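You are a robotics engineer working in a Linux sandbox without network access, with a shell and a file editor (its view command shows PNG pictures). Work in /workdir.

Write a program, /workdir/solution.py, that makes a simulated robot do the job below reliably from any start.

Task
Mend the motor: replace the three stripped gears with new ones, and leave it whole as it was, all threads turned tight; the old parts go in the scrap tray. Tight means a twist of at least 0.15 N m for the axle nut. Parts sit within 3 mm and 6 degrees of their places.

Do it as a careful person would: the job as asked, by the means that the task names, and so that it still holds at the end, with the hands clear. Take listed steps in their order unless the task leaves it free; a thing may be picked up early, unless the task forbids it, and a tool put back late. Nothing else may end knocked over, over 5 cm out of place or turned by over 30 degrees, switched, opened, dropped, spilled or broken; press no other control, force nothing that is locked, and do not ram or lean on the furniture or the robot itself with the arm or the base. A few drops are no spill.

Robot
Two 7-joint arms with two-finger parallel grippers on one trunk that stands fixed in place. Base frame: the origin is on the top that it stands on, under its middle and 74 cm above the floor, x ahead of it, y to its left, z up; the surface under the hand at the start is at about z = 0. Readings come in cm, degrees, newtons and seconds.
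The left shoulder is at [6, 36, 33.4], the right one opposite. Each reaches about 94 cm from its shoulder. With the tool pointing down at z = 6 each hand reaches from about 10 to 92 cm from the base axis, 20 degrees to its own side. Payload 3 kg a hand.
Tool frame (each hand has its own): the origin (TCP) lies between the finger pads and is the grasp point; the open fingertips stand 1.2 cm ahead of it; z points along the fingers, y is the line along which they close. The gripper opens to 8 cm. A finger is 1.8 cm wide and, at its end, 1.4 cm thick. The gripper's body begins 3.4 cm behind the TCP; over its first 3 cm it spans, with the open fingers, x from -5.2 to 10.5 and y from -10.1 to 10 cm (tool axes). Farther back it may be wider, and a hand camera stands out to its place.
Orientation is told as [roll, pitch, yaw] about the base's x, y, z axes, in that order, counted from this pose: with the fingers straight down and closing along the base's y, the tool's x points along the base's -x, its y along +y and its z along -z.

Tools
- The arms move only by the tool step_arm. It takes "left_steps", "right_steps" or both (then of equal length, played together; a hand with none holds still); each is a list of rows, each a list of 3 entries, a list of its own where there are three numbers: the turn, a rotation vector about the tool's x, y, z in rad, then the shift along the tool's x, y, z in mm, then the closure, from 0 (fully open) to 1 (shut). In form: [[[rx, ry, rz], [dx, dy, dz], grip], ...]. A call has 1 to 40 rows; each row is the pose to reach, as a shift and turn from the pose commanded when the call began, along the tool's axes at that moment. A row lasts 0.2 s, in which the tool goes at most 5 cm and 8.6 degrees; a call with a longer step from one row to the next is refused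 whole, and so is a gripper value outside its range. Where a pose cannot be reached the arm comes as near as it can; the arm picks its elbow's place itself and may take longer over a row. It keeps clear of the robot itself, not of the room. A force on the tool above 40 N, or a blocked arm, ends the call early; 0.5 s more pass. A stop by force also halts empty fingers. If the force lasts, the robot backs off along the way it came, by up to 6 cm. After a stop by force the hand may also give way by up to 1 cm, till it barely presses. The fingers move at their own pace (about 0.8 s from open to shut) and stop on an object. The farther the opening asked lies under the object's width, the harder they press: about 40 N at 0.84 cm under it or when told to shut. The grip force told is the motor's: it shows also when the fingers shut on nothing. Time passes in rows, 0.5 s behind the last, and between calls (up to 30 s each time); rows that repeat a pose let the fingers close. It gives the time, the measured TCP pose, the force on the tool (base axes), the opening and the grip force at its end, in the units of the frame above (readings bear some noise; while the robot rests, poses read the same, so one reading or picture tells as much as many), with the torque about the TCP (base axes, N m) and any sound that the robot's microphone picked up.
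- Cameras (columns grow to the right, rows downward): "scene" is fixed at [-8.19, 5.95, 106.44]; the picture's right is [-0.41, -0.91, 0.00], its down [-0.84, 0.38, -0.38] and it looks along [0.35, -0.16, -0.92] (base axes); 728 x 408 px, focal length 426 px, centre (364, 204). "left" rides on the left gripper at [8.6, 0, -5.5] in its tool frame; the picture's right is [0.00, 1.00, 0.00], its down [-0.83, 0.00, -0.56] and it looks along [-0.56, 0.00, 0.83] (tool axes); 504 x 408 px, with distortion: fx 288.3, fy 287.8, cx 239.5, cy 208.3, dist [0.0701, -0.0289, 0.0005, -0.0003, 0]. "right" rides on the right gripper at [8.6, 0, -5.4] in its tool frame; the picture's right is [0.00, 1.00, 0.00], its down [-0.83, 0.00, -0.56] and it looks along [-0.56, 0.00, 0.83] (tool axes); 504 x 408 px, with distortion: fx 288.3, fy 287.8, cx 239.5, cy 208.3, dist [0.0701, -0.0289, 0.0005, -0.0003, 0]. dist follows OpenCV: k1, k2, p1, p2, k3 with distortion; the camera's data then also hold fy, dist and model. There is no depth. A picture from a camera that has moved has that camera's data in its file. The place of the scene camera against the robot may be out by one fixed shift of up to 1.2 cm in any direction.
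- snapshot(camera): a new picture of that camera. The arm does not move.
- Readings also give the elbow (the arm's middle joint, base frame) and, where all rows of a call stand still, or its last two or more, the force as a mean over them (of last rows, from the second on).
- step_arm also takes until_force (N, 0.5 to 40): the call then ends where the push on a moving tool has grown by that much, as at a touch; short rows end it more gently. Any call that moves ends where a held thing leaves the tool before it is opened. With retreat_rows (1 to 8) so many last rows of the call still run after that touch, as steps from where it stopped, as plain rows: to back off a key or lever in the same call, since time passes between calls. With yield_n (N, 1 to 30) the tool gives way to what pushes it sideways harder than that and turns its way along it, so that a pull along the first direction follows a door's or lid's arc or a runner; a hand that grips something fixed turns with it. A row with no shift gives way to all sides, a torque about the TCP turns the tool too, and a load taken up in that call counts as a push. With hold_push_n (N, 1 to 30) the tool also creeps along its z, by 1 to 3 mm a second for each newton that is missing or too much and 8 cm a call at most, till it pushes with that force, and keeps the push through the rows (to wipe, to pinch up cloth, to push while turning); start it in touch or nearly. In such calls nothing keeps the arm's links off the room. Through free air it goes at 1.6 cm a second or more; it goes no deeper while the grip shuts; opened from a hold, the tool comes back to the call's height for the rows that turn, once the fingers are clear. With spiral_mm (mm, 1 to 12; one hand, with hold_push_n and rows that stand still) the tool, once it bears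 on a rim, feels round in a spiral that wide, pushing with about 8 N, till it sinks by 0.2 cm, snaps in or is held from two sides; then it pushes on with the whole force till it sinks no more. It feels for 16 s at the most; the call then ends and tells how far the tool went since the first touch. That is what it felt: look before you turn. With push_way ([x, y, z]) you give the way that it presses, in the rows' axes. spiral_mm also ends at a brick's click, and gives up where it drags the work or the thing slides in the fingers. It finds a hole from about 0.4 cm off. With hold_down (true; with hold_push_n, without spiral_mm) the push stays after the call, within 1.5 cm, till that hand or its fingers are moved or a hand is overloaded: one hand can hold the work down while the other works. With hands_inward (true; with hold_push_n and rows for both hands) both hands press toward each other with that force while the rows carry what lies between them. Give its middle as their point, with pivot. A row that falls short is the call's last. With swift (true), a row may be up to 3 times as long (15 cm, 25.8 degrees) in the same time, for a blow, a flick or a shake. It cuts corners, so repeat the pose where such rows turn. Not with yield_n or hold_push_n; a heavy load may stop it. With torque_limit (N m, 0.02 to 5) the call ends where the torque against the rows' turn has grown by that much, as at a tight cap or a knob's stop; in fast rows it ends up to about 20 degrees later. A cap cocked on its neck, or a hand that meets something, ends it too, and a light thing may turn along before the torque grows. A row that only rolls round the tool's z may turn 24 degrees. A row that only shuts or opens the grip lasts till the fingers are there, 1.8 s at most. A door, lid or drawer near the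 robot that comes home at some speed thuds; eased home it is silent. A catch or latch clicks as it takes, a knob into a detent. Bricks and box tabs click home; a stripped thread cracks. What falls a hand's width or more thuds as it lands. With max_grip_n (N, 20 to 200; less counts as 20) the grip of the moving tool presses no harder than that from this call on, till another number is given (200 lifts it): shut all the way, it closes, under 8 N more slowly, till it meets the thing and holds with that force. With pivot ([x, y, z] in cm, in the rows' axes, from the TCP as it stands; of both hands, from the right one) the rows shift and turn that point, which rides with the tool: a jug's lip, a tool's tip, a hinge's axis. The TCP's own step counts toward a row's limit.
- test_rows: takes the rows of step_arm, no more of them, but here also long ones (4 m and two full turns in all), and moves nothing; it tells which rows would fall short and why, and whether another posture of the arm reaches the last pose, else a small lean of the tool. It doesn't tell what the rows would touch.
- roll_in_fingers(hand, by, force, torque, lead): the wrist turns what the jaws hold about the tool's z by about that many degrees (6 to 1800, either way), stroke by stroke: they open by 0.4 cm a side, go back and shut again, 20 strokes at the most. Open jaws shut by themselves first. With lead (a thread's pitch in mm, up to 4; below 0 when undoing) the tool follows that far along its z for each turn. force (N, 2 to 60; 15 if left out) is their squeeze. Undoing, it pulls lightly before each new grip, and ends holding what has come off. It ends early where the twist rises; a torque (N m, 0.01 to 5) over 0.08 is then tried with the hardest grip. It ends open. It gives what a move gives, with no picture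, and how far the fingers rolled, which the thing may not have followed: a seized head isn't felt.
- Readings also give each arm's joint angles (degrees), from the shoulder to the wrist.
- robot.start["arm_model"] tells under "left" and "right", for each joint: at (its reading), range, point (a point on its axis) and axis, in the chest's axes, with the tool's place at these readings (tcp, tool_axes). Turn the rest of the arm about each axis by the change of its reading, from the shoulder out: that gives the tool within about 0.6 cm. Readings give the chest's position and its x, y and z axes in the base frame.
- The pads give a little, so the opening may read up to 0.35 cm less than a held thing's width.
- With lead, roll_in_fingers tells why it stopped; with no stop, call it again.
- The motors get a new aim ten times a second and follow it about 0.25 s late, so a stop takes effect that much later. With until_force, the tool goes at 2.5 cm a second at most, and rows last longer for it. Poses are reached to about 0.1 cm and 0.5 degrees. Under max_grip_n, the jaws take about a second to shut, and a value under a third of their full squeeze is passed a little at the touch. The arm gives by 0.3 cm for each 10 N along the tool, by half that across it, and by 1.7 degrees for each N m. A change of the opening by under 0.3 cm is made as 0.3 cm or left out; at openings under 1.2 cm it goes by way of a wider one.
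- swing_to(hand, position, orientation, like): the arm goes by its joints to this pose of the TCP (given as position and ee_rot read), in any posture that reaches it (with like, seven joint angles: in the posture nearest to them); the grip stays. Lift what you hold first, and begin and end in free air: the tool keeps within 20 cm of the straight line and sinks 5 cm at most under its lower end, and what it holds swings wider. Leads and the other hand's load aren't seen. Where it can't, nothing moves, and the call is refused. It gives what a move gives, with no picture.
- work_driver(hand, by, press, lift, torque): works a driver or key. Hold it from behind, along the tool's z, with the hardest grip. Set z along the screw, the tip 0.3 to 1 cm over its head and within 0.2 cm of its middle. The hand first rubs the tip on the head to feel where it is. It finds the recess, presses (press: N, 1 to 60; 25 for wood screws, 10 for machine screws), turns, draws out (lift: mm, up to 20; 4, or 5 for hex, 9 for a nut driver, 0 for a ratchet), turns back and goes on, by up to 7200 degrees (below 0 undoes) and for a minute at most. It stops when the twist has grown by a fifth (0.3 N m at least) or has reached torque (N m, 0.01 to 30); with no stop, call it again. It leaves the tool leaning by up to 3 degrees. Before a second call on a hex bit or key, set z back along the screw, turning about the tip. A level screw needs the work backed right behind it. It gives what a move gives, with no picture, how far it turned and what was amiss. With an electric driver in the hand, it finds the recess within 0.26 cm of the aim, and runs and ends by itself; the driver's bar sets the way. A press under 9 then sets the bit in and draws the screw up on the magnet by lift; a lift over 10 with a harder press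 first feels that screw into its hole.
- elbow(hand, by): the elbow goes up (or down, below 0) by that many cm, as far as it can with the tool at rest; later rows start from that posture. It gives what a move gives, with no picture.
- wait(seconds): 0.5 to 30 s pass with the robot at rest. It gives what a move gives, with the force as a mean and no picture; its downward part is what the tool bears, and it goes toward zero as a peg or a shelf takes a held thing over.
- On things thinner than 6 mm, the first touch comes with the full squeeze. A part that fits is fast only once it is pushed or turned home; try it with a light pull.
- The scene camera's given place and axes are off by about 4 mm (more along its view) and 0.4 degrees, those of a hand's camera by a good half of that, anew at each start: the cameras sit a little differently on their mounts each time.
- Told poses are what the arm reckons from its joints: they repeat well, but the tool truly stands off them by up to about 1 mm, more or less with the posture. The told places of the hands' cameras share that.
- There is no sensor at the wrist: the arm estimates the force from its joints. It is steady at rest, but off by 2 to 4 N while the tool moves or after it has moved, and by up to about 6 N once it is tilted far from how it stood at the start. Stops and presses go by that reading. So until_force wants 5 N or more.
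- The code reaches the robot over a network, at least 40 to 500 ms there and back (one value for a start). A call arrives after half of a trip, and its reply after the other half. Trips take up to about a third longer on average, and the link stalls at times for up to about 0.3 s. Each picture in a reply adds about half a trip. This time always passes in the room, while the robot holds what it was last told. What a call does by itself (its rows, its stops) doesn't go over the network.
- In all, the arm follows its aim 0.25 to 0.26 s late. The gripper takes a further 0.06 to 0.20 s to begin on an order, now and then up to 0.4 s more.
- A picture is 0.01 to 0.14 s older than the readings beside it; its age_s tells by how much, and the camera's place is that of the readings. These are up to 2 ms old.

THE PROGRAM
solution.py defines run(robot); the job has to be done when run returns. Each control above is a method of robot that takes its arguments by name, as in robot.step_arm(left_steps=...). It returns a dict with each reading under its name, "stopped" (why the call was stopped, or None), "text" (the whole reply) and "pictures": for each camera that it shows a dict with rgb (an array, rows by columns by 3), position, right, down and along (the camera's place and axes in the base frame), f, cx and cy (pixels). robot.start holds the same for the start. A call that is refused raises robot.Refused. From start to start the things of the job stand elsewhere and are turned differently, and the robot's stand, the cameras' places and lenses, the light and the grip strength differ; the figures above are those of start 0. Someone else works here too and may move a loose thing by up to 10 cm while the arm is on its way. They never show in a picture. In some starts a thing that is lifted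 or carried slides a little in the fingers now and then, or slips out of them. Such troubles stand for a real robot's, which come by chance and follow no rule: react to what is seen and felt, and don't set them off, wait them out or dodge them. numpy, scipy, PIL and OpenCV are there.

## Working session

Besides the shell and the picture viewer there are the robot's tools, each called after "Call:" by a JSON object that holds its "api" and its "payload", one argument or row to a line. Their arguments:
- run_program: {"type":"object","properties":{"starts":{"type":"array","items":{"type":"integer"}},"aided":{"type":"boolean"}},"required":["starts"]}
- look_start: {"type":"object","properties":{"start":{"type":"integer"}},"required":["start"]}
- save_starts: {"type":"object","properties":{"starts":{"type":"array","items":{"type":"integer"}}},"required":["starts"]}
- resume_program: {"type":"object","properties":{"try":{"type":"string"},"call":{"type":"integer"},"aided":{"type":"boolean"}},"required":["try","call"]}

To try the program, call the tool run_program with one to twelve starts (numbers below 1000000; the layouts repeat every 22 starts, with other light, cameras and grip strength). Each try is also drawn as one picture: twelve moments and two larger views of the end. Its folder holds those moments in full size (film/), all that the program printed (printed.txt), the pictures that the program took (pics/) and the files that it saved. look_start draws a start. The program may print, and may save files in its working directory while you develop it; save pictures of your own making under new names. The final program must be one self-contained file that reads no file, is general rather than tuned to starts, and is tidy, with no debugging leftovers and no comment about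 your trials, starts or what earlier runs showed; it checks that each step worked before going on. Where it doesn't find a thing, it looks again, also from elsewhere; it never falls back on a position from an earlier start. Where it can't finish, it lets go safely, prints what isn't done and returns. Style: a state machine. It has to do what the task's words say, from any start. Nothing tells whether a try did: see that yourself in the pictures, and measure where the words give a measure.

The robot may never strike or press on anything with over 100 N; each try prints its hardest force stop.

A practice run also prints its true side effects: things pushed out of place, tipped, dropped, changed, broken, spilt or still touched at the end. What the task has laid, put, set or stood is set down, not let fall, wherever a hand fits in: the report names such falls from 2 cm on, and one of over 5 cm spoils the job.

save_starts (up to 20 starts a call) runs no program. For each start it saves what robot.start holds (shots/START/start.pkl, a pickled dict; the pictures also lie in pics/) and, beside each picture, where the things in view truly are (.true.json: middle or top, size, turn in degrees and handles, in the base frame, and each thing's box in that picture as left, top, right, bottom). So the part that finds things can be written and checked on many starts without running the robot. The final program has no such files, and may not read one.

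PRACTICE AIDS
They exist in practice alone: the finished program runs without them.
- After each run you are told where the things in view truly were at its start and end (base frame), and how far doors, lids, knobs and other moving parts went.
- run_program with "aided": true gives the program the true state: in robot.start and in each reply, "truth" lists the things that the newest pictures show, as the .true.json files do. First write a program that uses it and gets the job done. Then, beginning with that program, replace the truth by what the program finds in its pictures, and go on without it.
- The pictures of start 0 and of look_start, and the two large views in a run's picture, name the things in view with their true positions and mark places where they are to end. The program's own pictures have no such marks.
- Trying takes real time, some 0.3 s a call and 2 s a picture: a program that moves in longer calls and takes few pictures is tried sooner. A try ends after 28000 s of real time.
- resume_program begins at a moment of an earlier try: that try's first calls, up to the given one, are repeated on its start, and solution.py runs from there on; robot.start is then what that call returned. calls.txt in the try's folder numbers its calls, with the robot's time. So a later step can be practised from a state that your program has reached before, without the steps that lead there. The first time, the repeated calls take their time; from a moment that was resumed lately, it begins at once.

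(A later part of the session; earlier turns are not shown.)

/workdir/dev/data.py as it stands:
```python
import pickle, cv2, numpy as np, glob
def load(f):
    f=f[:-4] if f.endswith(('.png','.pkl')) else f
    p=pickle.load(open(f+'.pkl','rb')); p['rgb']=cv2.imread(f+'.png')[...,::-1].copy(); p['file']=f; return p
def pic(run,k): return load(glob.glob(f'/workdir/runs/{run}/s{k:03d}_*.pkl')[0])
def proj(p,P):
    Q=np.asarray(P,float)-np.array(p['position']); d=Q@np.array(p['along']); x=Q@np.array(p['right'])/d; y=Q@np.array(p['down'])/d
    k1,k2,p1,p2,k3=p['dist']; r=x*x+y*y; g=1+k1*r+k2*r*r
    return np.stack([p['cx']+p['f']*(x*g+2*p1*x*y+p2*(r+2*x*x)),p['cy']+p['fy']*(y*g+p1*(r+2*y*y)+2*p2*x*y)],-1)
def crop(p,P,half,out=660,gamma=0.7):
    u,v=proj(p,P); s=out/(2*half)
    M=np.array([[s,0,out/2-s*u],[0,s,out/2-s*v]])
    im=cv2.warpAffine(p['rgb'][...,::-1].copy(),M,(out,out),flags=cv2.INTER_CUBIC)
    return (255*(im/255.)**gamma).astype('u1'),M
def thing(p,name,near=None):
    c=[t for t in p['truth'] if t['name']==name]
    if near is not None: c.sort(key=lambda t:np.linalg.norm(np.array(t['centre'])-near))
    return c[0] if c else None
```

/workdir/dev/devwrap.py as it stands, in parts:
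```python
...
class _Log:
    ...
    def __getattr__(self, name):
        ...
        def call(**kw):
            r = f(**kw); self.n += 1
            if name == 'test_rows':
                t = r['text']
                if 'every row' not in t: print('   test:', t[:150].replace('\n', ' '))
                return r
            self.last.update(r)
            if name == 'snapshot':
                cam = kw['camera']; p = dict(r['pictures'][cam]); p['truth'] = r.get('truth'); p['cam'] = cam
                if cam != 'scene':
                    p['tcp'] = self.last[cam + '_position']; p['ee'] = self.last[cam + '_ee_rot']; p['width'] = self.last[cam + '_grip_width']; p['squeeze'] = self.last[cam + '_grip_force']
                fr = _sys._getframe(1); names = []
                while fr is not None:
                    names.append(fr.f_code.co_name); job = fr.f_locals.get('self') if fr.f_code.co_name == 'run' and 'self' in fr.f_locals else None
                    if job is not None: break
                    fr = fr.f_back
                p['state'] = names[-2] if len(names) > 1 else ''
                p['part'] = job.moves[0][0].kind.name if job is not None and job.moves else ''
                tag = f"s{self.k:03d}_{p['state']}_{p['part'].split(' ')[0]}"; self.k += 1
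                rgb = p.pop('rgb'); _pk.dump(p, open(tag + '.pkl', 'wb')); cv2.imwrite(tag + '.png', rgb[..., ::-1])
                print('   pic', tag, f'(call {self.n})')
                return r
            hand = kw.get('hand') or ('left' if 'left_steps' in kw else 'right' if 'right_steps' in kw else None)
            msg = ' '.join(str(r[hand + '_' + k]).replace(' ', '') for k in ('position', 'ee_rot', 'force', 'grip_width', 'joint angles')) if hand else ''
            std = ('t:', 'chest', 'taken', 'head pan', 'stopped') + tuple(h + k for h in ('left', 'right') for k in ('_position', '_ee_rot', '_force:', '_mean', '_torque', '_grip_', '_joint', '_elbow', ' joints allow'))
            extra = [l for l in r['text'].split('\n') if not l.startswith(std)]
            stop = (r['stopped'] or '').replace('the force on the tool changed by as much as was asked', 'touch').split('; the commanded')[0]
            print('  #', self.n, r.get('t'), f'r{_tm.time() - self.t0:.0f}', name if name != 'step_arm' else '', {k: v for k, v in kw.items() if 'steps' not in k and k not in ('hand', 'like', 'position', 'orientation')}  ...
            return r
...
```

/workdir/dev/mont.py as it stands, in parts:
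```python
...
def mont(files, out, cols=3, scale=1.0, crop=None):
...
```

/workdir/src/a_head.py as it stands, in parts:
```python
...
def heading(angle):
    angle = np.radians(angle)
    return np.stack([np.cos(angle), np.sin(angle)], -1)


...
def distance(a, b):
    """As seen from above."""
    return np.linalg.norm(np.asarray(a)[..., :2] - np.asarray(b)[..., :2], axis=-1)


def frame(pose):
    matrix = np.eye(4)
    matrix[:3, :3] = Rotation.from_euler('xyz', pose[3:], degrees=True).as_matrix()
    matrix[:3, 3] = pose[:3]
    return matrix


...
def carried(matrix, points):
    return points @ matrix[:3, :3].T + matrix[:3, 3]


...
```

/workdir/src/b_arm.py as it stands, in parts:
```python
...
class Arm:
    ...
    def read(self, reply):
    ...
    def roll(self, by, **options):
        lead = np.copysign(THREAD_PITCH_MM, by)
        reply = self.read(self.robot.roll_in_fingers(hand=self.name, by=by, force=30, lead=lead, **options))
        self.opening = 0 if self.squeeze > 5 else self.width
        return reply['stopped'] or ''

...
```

View /workdir/v/a.png

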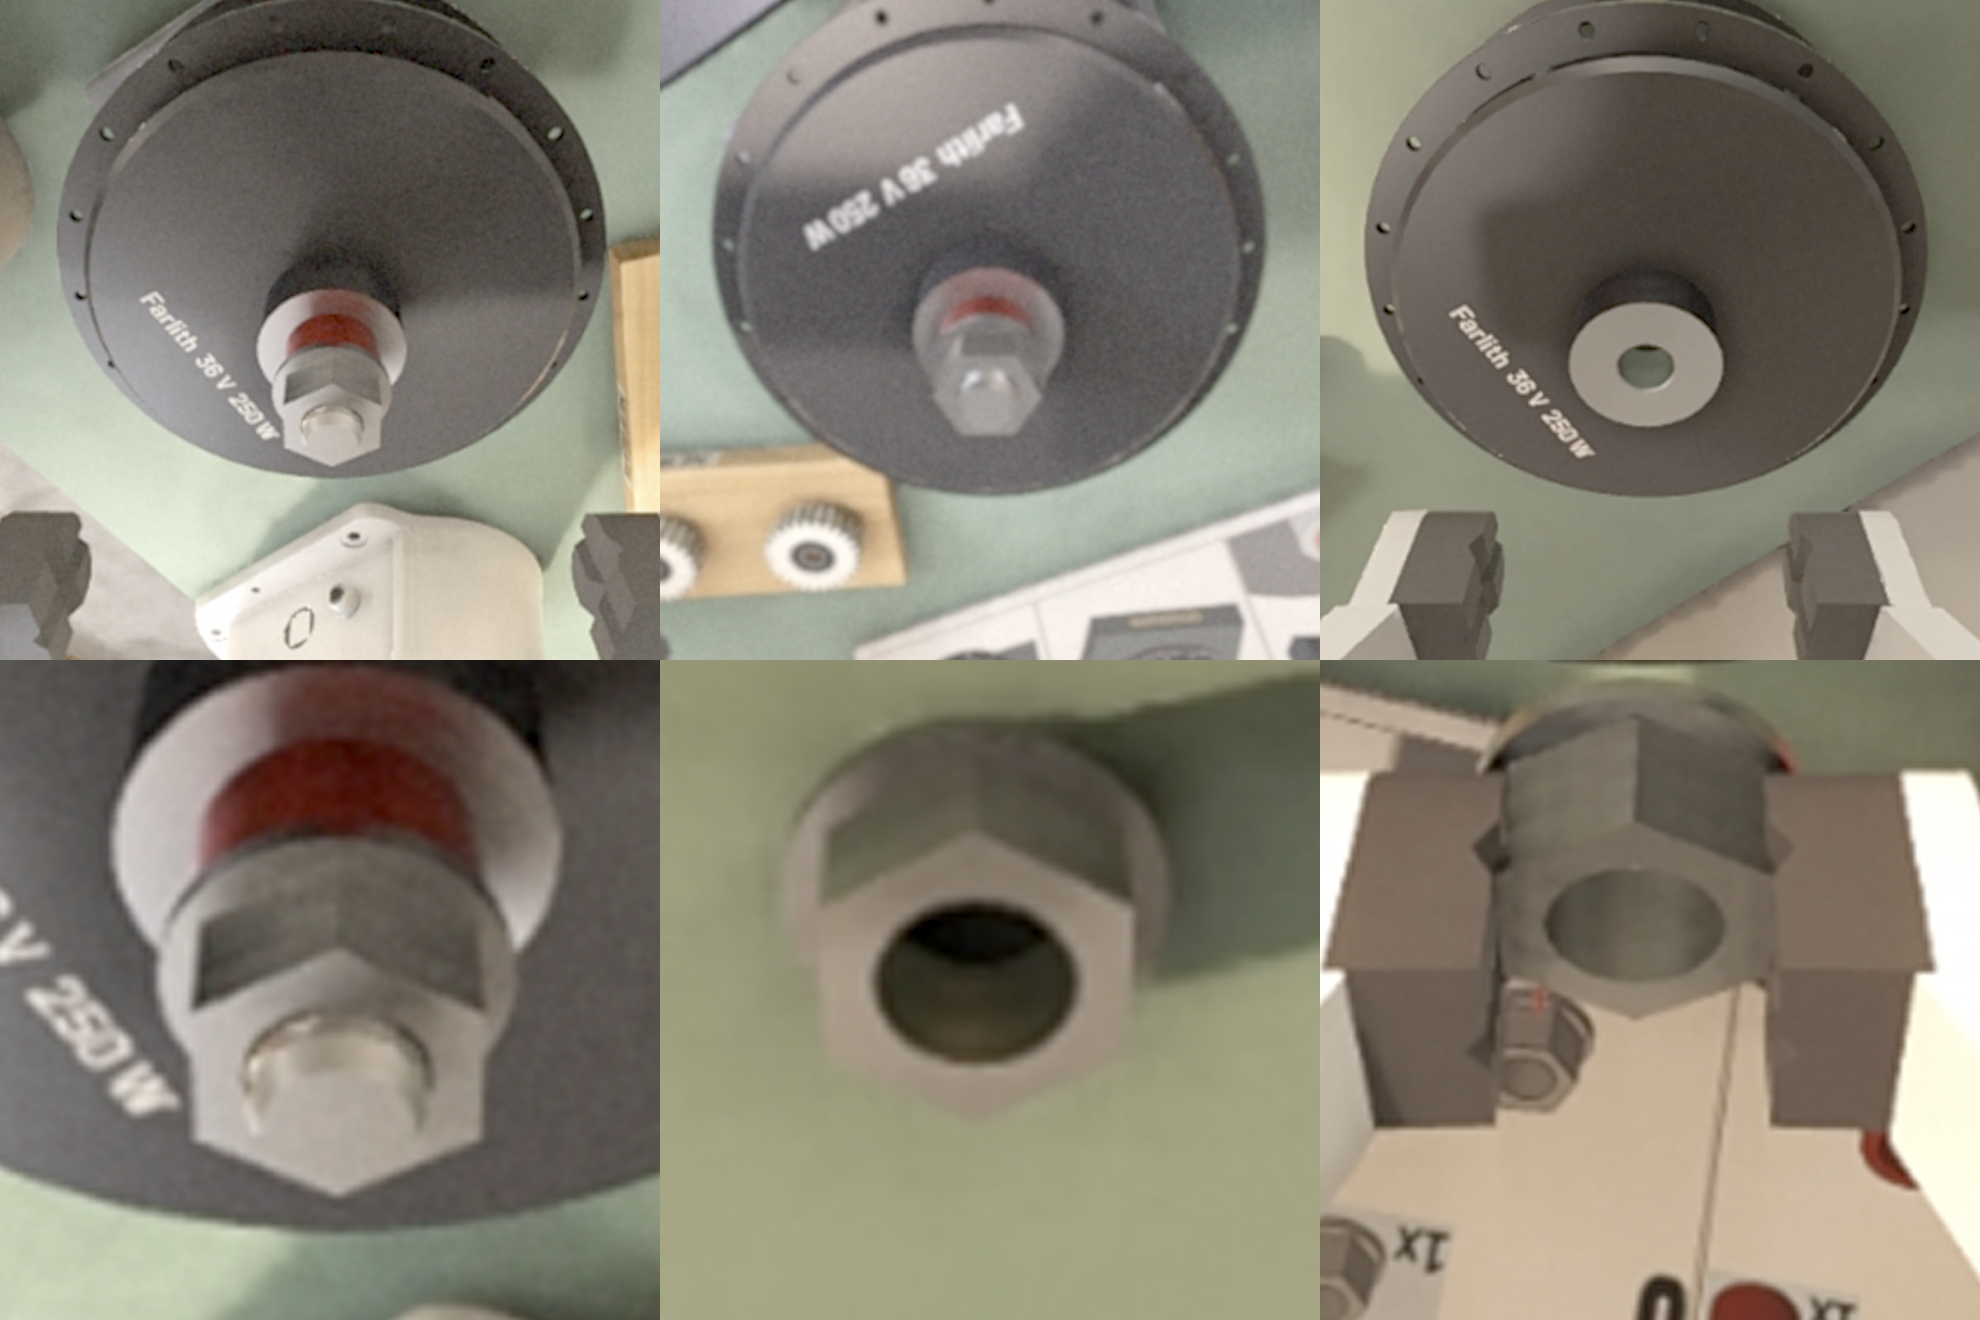

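```bash
cd /workdir && python - <<'E'
import sys; sys.path.insert(0,'dev')
from data import *; from mont import mont
R='023_start120'
ims=[]
p=pic(R,11); ims.append(crop(p,p['tcp'],70,500)[0])
p=pic(R,54); ims.append(crop(p,[44,-24,.6],40,500)[0])
p=pic(R,46); ims.append(crop(p,[60,-34.1,.6],110,500)[0])
p=pic(R,48); ims.append(crop(p,np.array(p['tcp'])+[-1,0,-1],130,500)[0])
p=pic(R,16); ims.append(crop(p,[15,12,10],110,500)[0])
p=pic(R,21); ims.append(crop(p,[14,12,10],110,500)[0])
p=pic(R,22); ims.append(crop(p,p['tcp'],110,500)[0])
p=pic(R,33); ims.append(crop(p,[20.5,-3.2,3],70,500)[0])
p=pic(R,35); ims.append(crop(p,np.array(p['tcp'])+[0,0,-3],150,500)[0])
p=pic(R,36); ims.append(crop(p,[14,12,10],110,500)[0])
p=pic(R,45); ims.append(crop(p,[15,12,10],110,500)[0])
p=pic(R,31); ims.append(crop(p,np.array(p['tcp'])+[0,0,-6],200,500)[0])
mont(ims,'v/a.png',4)
E
```

```text
(no output)
```

View /workdir/v/a.png

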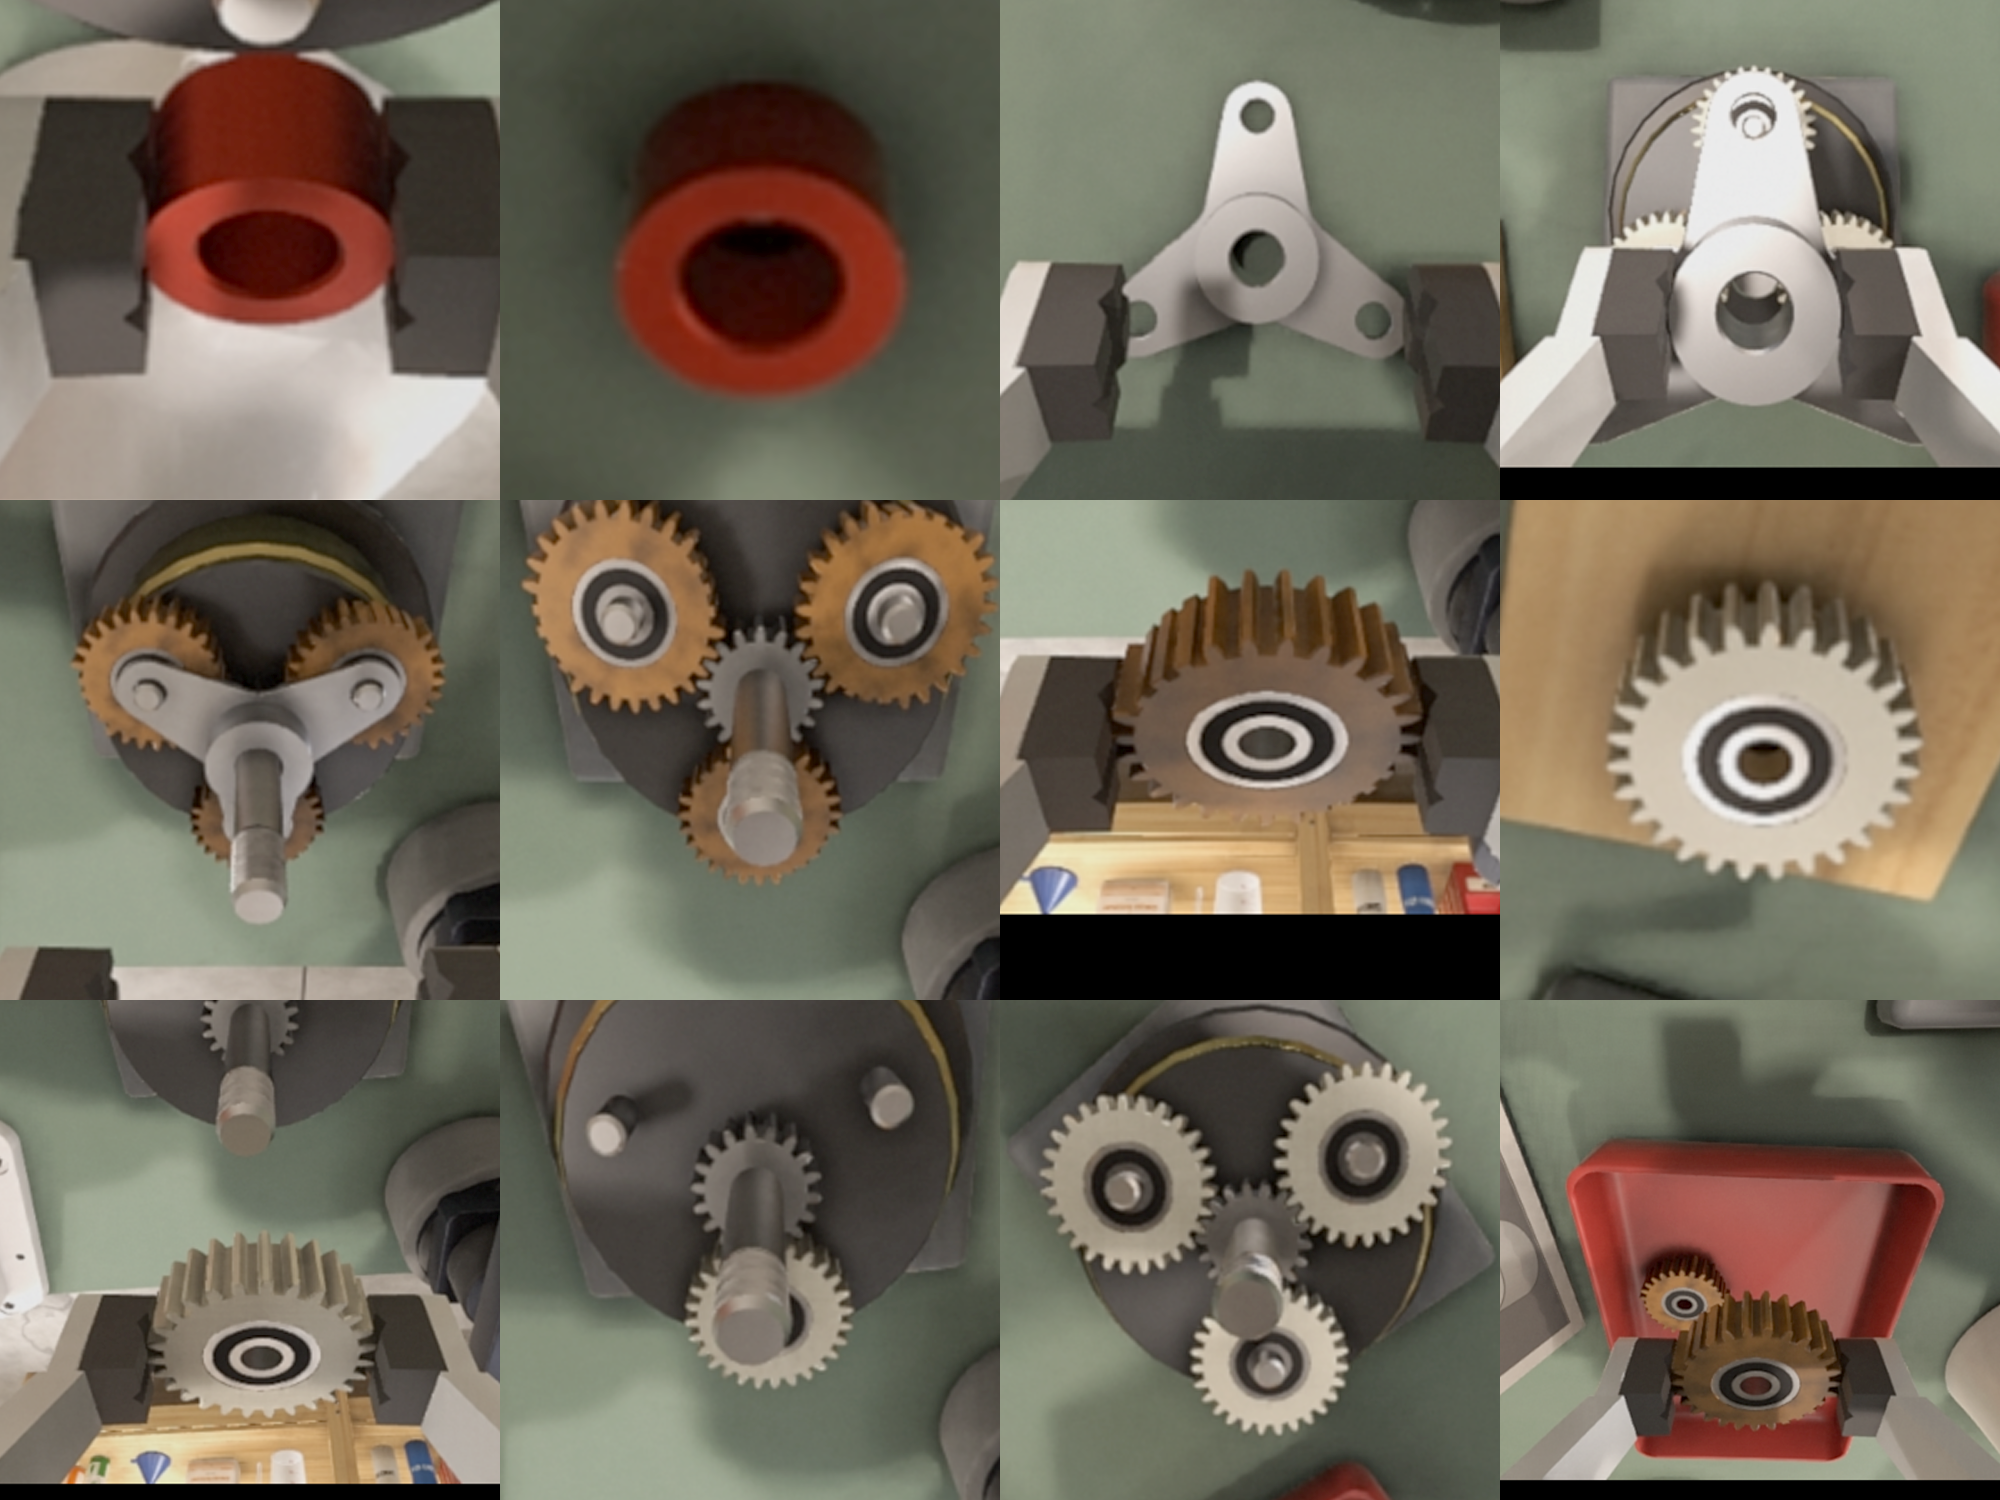

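```bash
cd /workdir && cat > src/c_eyes.py <<'E'
# ---------------------------------------------------------------- edge models

def circle(radius, z, centre=(0, 0), count=None):
    """Points on an edge, each with the edge's direction there."""
    count = count or int(np.clip(24 * radius, 16, 90))
    angles = np.arange(count) * 360 / count
    return np.c_[centre + radius * heading(angles), np.full(count, z), heading(angles + 90), np.zeros(count)]


def segment(start, end, count):
    start, change = np.array(start, float), np.subtract(end, start)
    points = start + np.outer((np.arange(count) + 0.5) / count, change)
    return np.c_[points, np.tile(change / np.linalg.norm(change), (count, 1))]


def around(count, *edges):
    """The edges, mirrored about the x axis and repeated evenly round the z axis."""
    edges = np.vstack(edges)
    edges = np.vstack([edges, edges * [1, -1, 1, 1, -1, 1]]).reshape(-1, 3)
    turns = Rotation.from_euler('z', np.arange(count) * 360 / count, degrees=True).as_matrix()
    return np.vstack([(edges @ turn.T).reshape(-1, 6) for turn in turns])


@dataclass(frozen=True)
class Shape:
    rings: np.ndarray           # edges that look the same at any yaw
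    marks: np.ndarray = None    # edges that tell the yaw
    period: float = 360.0
    solids: tuple = ()          # cylinders (radius, bottom, top) that hide edges

    @property
    def edges(self):
        return self.rings if self.marks is None else np.vstack([self.rings, self.marks])


# ---------------------------------------------------------------- pictures

def sample(image, pixels):
    flat = pixels.reshape(-1, 2).astype(np.float32)
    padded = np.resize(flat, (len(flat) // 1000 + 1, 1000, 2))
    values = cv2.remap(image, padded, None, cv2.INTER_LINEAR, borderMode=cv2.BORDER_REPLICATE)
    return values.reshape(-1, *image.shape[2:])[:len(flat)].reshape(pixels.shape[:-1] + image.shape[2:])


def edge_field(image, blur):
    """For each pixel, a vector at twice the gradient's angle, of length near 1 on a clear edge."""
    smooth = cv2.GaussianBlur(image, (0, 0), blur)
    level = cv2.GaussianBlur(image.mean(2), (0, 0), 2 * blur)[..., None] + 25
    across, down = (cv2.Sobel(smooth, cv2.CV_32F, *order) * blur / (8 * level) for order in ((1, 0), (0, 1)))
    field = np.dstack([(across ** 2 - down ** 2).mean(2), 2 * (across * down).mean(2)])
    return field / (np.linalg.norm(field, axis=2, keepdims=True) + 0.03 ** 2)


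class View:
    """A picture from a hand's camera."""

    def __init__(self, arm):
        picture = arm.robot.snapshot(camera=arm.name)['pictures'][arm.name]
        self.arm, self.hand, self.opening = arm, frame(arm.pose), arm.width
        self.image = picture['rgb'].astype(np.float32)
        self.told = np.eye(4)
        self.told[:3] = np.transpose([picture[key] for key in ('right', 'down', 'along', 'position')])
        self.focus = np.array([picture['f'], picture.get('fy', picture['f'])])
        self.centre = np.array([picture['cx'], picture['cy']])
        self.lens = picture.get('dist', np.zeros(5))
        self.fields = {}

    @property
    def camera(self):
        return self.told @ frame(self.arm.mount)

    def pixels(self, points):
        camera = self.camera
        seen = (points - camera[:3, 3]) @ camera[:3, :3]
        x, y = np.moveaxis(np.clip(seen[..., :2] / np.maximum(seen[..., 2:], 0.1), -1.2, 1.2), -1, 0)
        k1, k2, p1, p2, k3 = self.lens
        r2 = x * x + y * y
        gain = 1 + r2 * (k1 + r2 * (k2 + r2 * k3))
        return self.centre + self.focus * np.stack([x * gain + 2 * p1 * x * y + p2 * (r2 + 2 * x * x),
                                                    y * gain + 2 * p2 * x * y + p1 * (r2 + 2 * y * y)], -1)

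    def scale(self, point):
        """Pixels to the cm at that point."""
        return self.focus[0] / np.linalg.norm(point[:3] - self.camera[:3, 3])

    def within(self, pixels, border=3):
        return np.all((pixels > border) & (pixels < np.array(self.image.shape[1::-1]) - 1 - border), -1)

    def shows(self, points, solids=()):
        """Which points lie in the picture and behind neither the fingers nor a (pose, cylinder)."""
        eye = self.camera[:3, 3]
        in_hand = carried(np.linalg.inv(self.hand), np.vstack([eye, points]))
        depth = np.linspace(-1.2, 3.3, 16)
        share = (depth - in_hand[0, 2]) / np.minimum(in_hand[1:, 2:] - in_hand[0, 2], -0.01)
        x, y = (in_hand[0, k] + share * (in_hand[1:, k, None] - in_hand[0, k]) for k in (0, 1))
        flare = np.maximum(depth - 0.8, 0)
        outward = abs(y) - self.opening / 2
        hidden = ((share < 1) & (abs(x) < 1.05 + 0.2 * flare) & (outward > 0.3 * flare - 0.15)
                  & (outward < 1.6 + 0.9 * flare)).any(1)
        rays = (eye - points) / np.linalg.norm(eye - points, axis=1, keepdims=True)
        along = points[:, None] + rays[:, None] * np.geomspace(0.12, 14, 40)[:, None]
        for pose, (radius, bottom, top) in solids:
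            inside = carried(np.linalg.inv(frame(pose)), along)
            hidden |= ((distance(inside, [0, 0]) < radius) & (inside[..., 2] > bottom) & (inside[..., 2] < top)).any(1)
        return self.within(self.pixels(points)) & ~hidden

    def visible(self, edges, shape, pose, solids=()):
        return edges[self.shows(carried(frame(pose), edges[:, :3]), [(pose, s) for s in shape.solids] + list(solids))]

    def trace(self, edges, pose, shifts=0.0):
        """The edges' pixels and normals in the picture."""
        matrix = frame(pose)
        points = carried(matrix, edges[:, :3]) + shifts
        pixels = self.pixels(points)
        tangents = self.pixels(points + 0.01 * edges[:, 3:] @ matrix[:3, :3].T) - pixels
        normals = tangents[..., ::-1] * [1, -1]
        return pixels, normals / (np.linalg.norm(normals, axis=-1, keepdims=True) + 1e-9)

    def match(self, edges, pose, shifts=0.0, blur=1.0):
        """How well the edges lie on the picture's, up to 1, for each shift of the pose."""
        if blur not in self.fields:
            self.fields[blur] = edge_field(self.image, blur)
        pixels, normals = self.trace(edges, pose, shifts)
        field, (x, y) = sample(self.fields[blur], pixels), np.moveaxis(normals, -1, 0)
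        agreement = (field[..., 0] * (x * x - y * y) + field[..., 1] * 2 * x * y) * self.within(pixels)
        return agreement.sum(-1) / max(len(edges), 1)

    def nearest_edges(self, pixels, normals, reach):
        """How far along each normal the picture's edge lies, and how clear it is."""
        steps = np.arange(-reach - 2, reach + 2.1, 0.5)
        lines = pixels[:, None] + steps[:, None] * normals[:, None]
        sideways = normals[:, None, ::-1] * [1, -1]
        colours = sum(sample(self.image, lines + k * sideways) for k in (-0.7, 0, 0.7)) / 3
        slopes = np.linalg.norm(ndimage.gaussian_filter1d(colours, 1.3, axis=1, order=1), axis=2)
        peaks = (slopes >= np.roll(slopes, 1, 1)) & (slopes >= np.roll(slopes, -1, 1)) & (abs(steps) <= reach)
        clarity = peaks * slopes / (slopes + 0.04 * (colours.mean((1, 2))[:, None] + 25))
        best = np.clip((clarity * np.exp(-0.5 * (steps / reach) ** 2)).argmax(1), 1, len(steps) - 2)
        before, peak, after = (slopes[np.arange(len(best)), best + k] for k in (-1, 0, 1))
        offsets = steps[best] + 0.25 * (after - before) / np.maximum(2 * peak - before - after, 1e-3)
        return offsets, clarity[np.arange(len(best)), best] ** 2


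# ---------------------------------------------------------------- fitting models to pictures

MOUNT_SPREAD = np.array([0.25, 0.25, 0.25, 0.3, 0.3, 0.3])


def refine(views, shape, pose, spread, solids=(), reaches=(3, 2, 2, 1.5), calibrate=False):
    """Moves a model onto the pictures' edges, within the given spread of each of its six numbers.
    With calibrate, the camera's place on its mount is found along with it."""
    arm = views[0].arm
    spread = np.r_[spread, MOUNT_SPREAD if calibrate else []]
    values = np.r_[pose, arm.mount]
    expected = np.r_[pose, np.zeros(6)][:len(spread)]
    seen = [view.visible(shape.edges, shape, pose, solids) for view in views]

    def traces(values):
        arm.mount = values[6:]
        return [view.trace(edges, values[:6]) for view, edges in zip(views, seen)]

    if min(map(len, seen)) < 10:
        return pose
    for reach in reaches:
        now = traces(values)
        offsets, clarity = np.hstack([view.nearest_edges(*trace, reach) for view, trace in zip(views, now)])
        pixels, normals = np.concatenate(now, 1)
        slopes = np.transpose([((np.concatenate(traces(values + 0.01 * unit), 1)[0] - pixels) * normals).sum(1) * 100
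                               for unit in np.eye(12)[:len(spread)]]) * spread
        change, away = np.zeros(len(spread)), (values[:len(spread)] - expected) / spread
        for _ in range(5):
            weights = clarity / (1 + ((offsets - slopes @ change) / (0.3 * reach)) ** 2)
            change = np.linalg.solve(slopes.T * weights @ slopes + np.eye(len(spread)), slopes.T * weights @ offsets - away)
        values[:len(spread)] += change * spread
    arm.mount = values[6:]
    return values[:6]
E
cat > dev/pv.py <<'E'
"""perception test bench: builds head+arm+eyes into a namespace and wraps saved pictures as Views"""
import sys, types, numpy as np, cv2, glob
sys.path.insert(0,'/workdir/dev')
from data import *; from mont import mont
S=types.ModuleType('S'); sys.modules['S']=S
exec(compile('\n\n'.join(open('/workdir/src/'+f).read() for f in ('a_head.py','b_arm.py','c_eyes.py')),'S','exec'),S.__dict__)
np.set_printoptions(precision=2,suppress=True,linewidth=200)
class FakeArm:
    def __init__(s,mount=None): s.mount=np.zeros(6) if mount is None else np.array(mount,float); s.robot=s
    def snapshot(s,camera): return {'pictures':{camera:s.p}}
    def view(s,p):
        s.p=p; s.name=p['cam']; s.pose=np.r_[p['tcp'],p['ee']]; s.width=p['width']; v=S.View(s); v.p=p; return v
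def draw(v,edges,pose,half=None,out=500,centre=None,color=(0,255,255),im=None):
    px,n=v.trace(edges,pose)
    c=px.mean(0) if centre is None else v.pixels(np.array(centre,float)); half=half or 0.65*np.ptp(px,axis=0).max()+4; s=out/(2*half)
    M=np.array([[s,0,out/2-s*c[0]],[0,s,out/2-s*c[1]]])
    if im is None:
        im=cv2.warpAffine(v.p['rgb'][...,::-1].copy(),M,(out,out),flags=cv2.INTER_CUBIC); im=(255*(im/255.)**.7).astype('u1')
    for q,m in zip(px@M[:,:2].T+M[:,2],n):
        t=np.array([m[1],-m[0]])*2.5; cv2.line(im,tuple(((q-t)*16).astype(int)),tuple(((q+t)*16).astype(int)),color,1,cv2.LINE_AA,4)
    return im
NAMES={'axle nut':'axle nut','spacer':'axle spacer','hub shell':'hub shell','retaining plate':'retaining plate','stripped gear':'stripped gear','new gear':'planet gear'}
def truths(p,kind):
    out=[]
    for t in p['truth']:
        if t['name']!=NAMES[kind.name]: continue
        c=np.array(t['centre'],float); yaw=t['yaw']
        if kind is S.PLATE: c[:2]-=0.92*S.heading(yaw-90); yaw-=90
        out.append(np.array([c[0],c[1],c[2]-kind.height/2,0,t['tilt'],yaw]))
    return out
E
python - <<'E'
import sys; sys.path.insert(0,'dev')
from pv import *
rs=np.arange(0.3,7.6,0.04); zs=np.arange(0,11.5,0.06)
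acc=np.zeros((len(zs),len(rs)))
for run in sorted(glob.glob('runs/022_*')):
    a=FakeArm()
    for k in (4,5,6):
        v=a.view(pic(run[5:],k)); T=truths(v.p,S.SHELL)[0]
        sh=np.c_[0*zs,0*zs,zs][:,None]
        for j,r in enumerate(rs): acc[:,j]+=v.match(S.circle(r,0,count=48),T,sh)
acc/=36
im=cv2.applyColorMap(np.clip(acc[::-1]/acc.max()*255,0,255).astype('u1'),cv2.COLORMAP_INFERNO); im=cv2.resize(im,None,fx=4,fy=4)
cv2.imwrite('v/a.png',im)
from scipy import ndimage
pk=(acc==ndimage.maximum_filter(acc,7))&(acc>0.2)
for i,j in zip(*np.nonzero(pk)): print(round(rs[j],2),round(zs[i],2),round(acc[i,j],2))
E
```

```text
6.94 5.52 0.46
6.14 6.48 0.44
1.26 6.96 0.24
1.7 8.04 0.29
1.26 9.72 0.21
1.02 10.44 0.26
0.74 10.92 0.25
```

```bash
cd /workdir && cat > /tmp/t.py <<'E'
import sys; sys.path.insert(0,'dev')
from pv import *
C=S.circle
solids=((6.1,0,6.35),(6.85,5.25,5.4),(1.62,6,7.9))
groups=[[6.95,5.5],[6.14,6.48],[1.7,8.0],[1.25,9.3],[1.08,8.0]]
runs=sorted(glob.glob('runs/022_*'))
V={}
for run in runs:
    a=FakeArm(); V[run]=[a.view(pic(run[5:],k)) for k in (4,5,6)]
def shape(): return S.Shape(np.vstack([C(*g) for g in groups]),None,360,solids+((1.03,8,9.3),(1.2,9.35,9.5),(0.9,9.3,10.45),(0.55,10,10.8)))
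for it in range(3):
    sh=shape(); out=[]
    for run in runs:
        vs=V[run]; T=truths(vs[0].p,S.SHELL)[0]
        p=S.refine(vs,sh,T,[1,1,.01,.01,.01,.01],reaches=(6,4,3,2,2),calibrate=True)
        out.append(np.r_[p[:2]-T[:2],vs[0].arm.mount]); vs[0].pose=p
    print(np.array(out) if it==2 else '', np.mean(out,0),np.std(out,0))
rs=np.arange(0.3,7.2,0.02); zs=np.arange(0,11.5,0.03)
acc=np.zeros((len(zs),len(rs)))
for run in runs:
    for v in V[run]:
        for j,r in enumerate(rs): acc[:,j]+=v.match(C(r,0,count=48),V[run][0].pose,np.c_[0*zs,0*zs,zs][:,None])
acc/=36
from scipy import ndimage
pk=(acc==ndimage.maximum_filter(acc,7))&(acc>0.17)
for i,j in zip(*np.nonzero(pk)): print(round(rs[j],2),round(zs[i],2),round(acc[i,j],2))
best=[]
for R in np.arange(6.4,6.8,.04):
  for ang in np.arange(0,20,1):
    for r in (.1,.14,.18):
        e=np.vstack([C(r,5.5,R*S.heading(ang+20*k),8) for k in range(18)])
        best.append((np.mean([v.match(e,V[run][0].pose,blur=.7) for run in runs[:6] for v in V[run]]),R,ang,r))
print(np.array(sorted(best)[::-1][:6]))
ims=[]
for run in runs[:2]:
  for v in V[run]:
    p=V[run][0].pose; ims.append(draw(v,v.visible(sh.edges,sh,p),p,out=660))
mont(ims,'v/a.png',3)
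E
python /tmp/t.py
```

```text
 [-0.02  0.04 -0.02 -0.06  0.05 -0.04  0.01  0.01] [0.11 0.09 0.12 0.17 0.25 0.13 0.12 0.07]
 [-0.02  0.06 -0.04 -0.06  0.08 -0.07 -0.01  0.  ] [0.11 0.1  0.18 0.18 0.28 0.13 0.14 0.07]
[[-0.07  0.19  0.13  0.1   0.1  -0.2   0.13  0.07]
 [ 0.13  0.17 -0.21 -0.1   0.47  0.07 -0.04  0.03]
 [ 0.13  0.09 -0.   -0.06 -0.16 -0.03  0.13  0.1 ]
 [-0.15 -0.03 -0.    0.02 -0.46  0.11  0.01  0.  ]
 [-0.    0.21 -0.49  0.03  0.54 -0.12 -0.44 -0.15]
 [-0.11 -0.08 -0.13  0.01  0.28 -0.27  0.18  0.13]
 [-0.05  0.16  0.16 -0.48 -0.11 -0.25  0.02 -0.03]
 [-0.15  0.01  0.05 -0.03  0.26 -0.13  0.01  0.  ]
 [ 0.09  0.05  0.12 -0.32 -0.09  0.01 -0.06 -0.08]
 [ 0.09 -0.08 -0.07 -0.17 -0.09  0.03 -0.02 -0.  ]
 [-0.17  0.07  0.07  0.21 -0.1   0.07  0.03  0.  ]
 [ 0.06 -0.06 -0.14  0.05  0.27 -0.21 -0.06 -0.02]] [-0.02  0.06 -0.04 -0.06  0.08 -0.08 -0.01  0.  ] [0.11 0.1  0.18 0.18 0.28 0.13 0.15 0.07]
6.96 0.78 0.25
7.02 2.16 0.27
5.76 2.49 0.2
6.8 2.73 0.21
7.06 2.97 0.25
5.94 3.75 0.24
7.08 3.78 0.28
6.92 4.08 0.25
6.68 5.28 0.2
6.92 5.52 0.86
6.12 5.97 0.55
1.68 6.21 0.23
0.3 6.33 0.18
5.9 6.33 0.53
6.1 6.36 0.69
2.0 6.42 0.18
1.06 6.57 0.32
5.94 6.63 0.61
1.78 6.66 0.21
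1.22 6.96 0.39
2.02 7.23 0.21
1.5 7.41 0.34
0.9 7.56 0.33
1.08 7.92 0.33
1.72 8.01 0.64
4.68 8.25 0.2
0.62 8.34 0.27
1.34 8.46 0.24
1.54 8.88 0.29
3.96 9.06 0.19
2.16 9.18 0.24
1.72 9.3 0.21
1.32 9.48 0.39
1.82 9.57 0.19
1.5 9.87 0.27
2.72 10.47 0.17
1.0 10.5 0.58
0.64 10.77 0.43
0.74 10.83 0.44
0.48 11.01 0.44
[[0.3  6.56 0.   0.18]
 [0.28 6.6  0.   0.18]
 [0.25 6.52 0.   0.18]
 [0.25 6.56 0.   0.14]
 [0.23 6.52 0.   0.14]
 [0.23 6.6  0.   0.14]]
```

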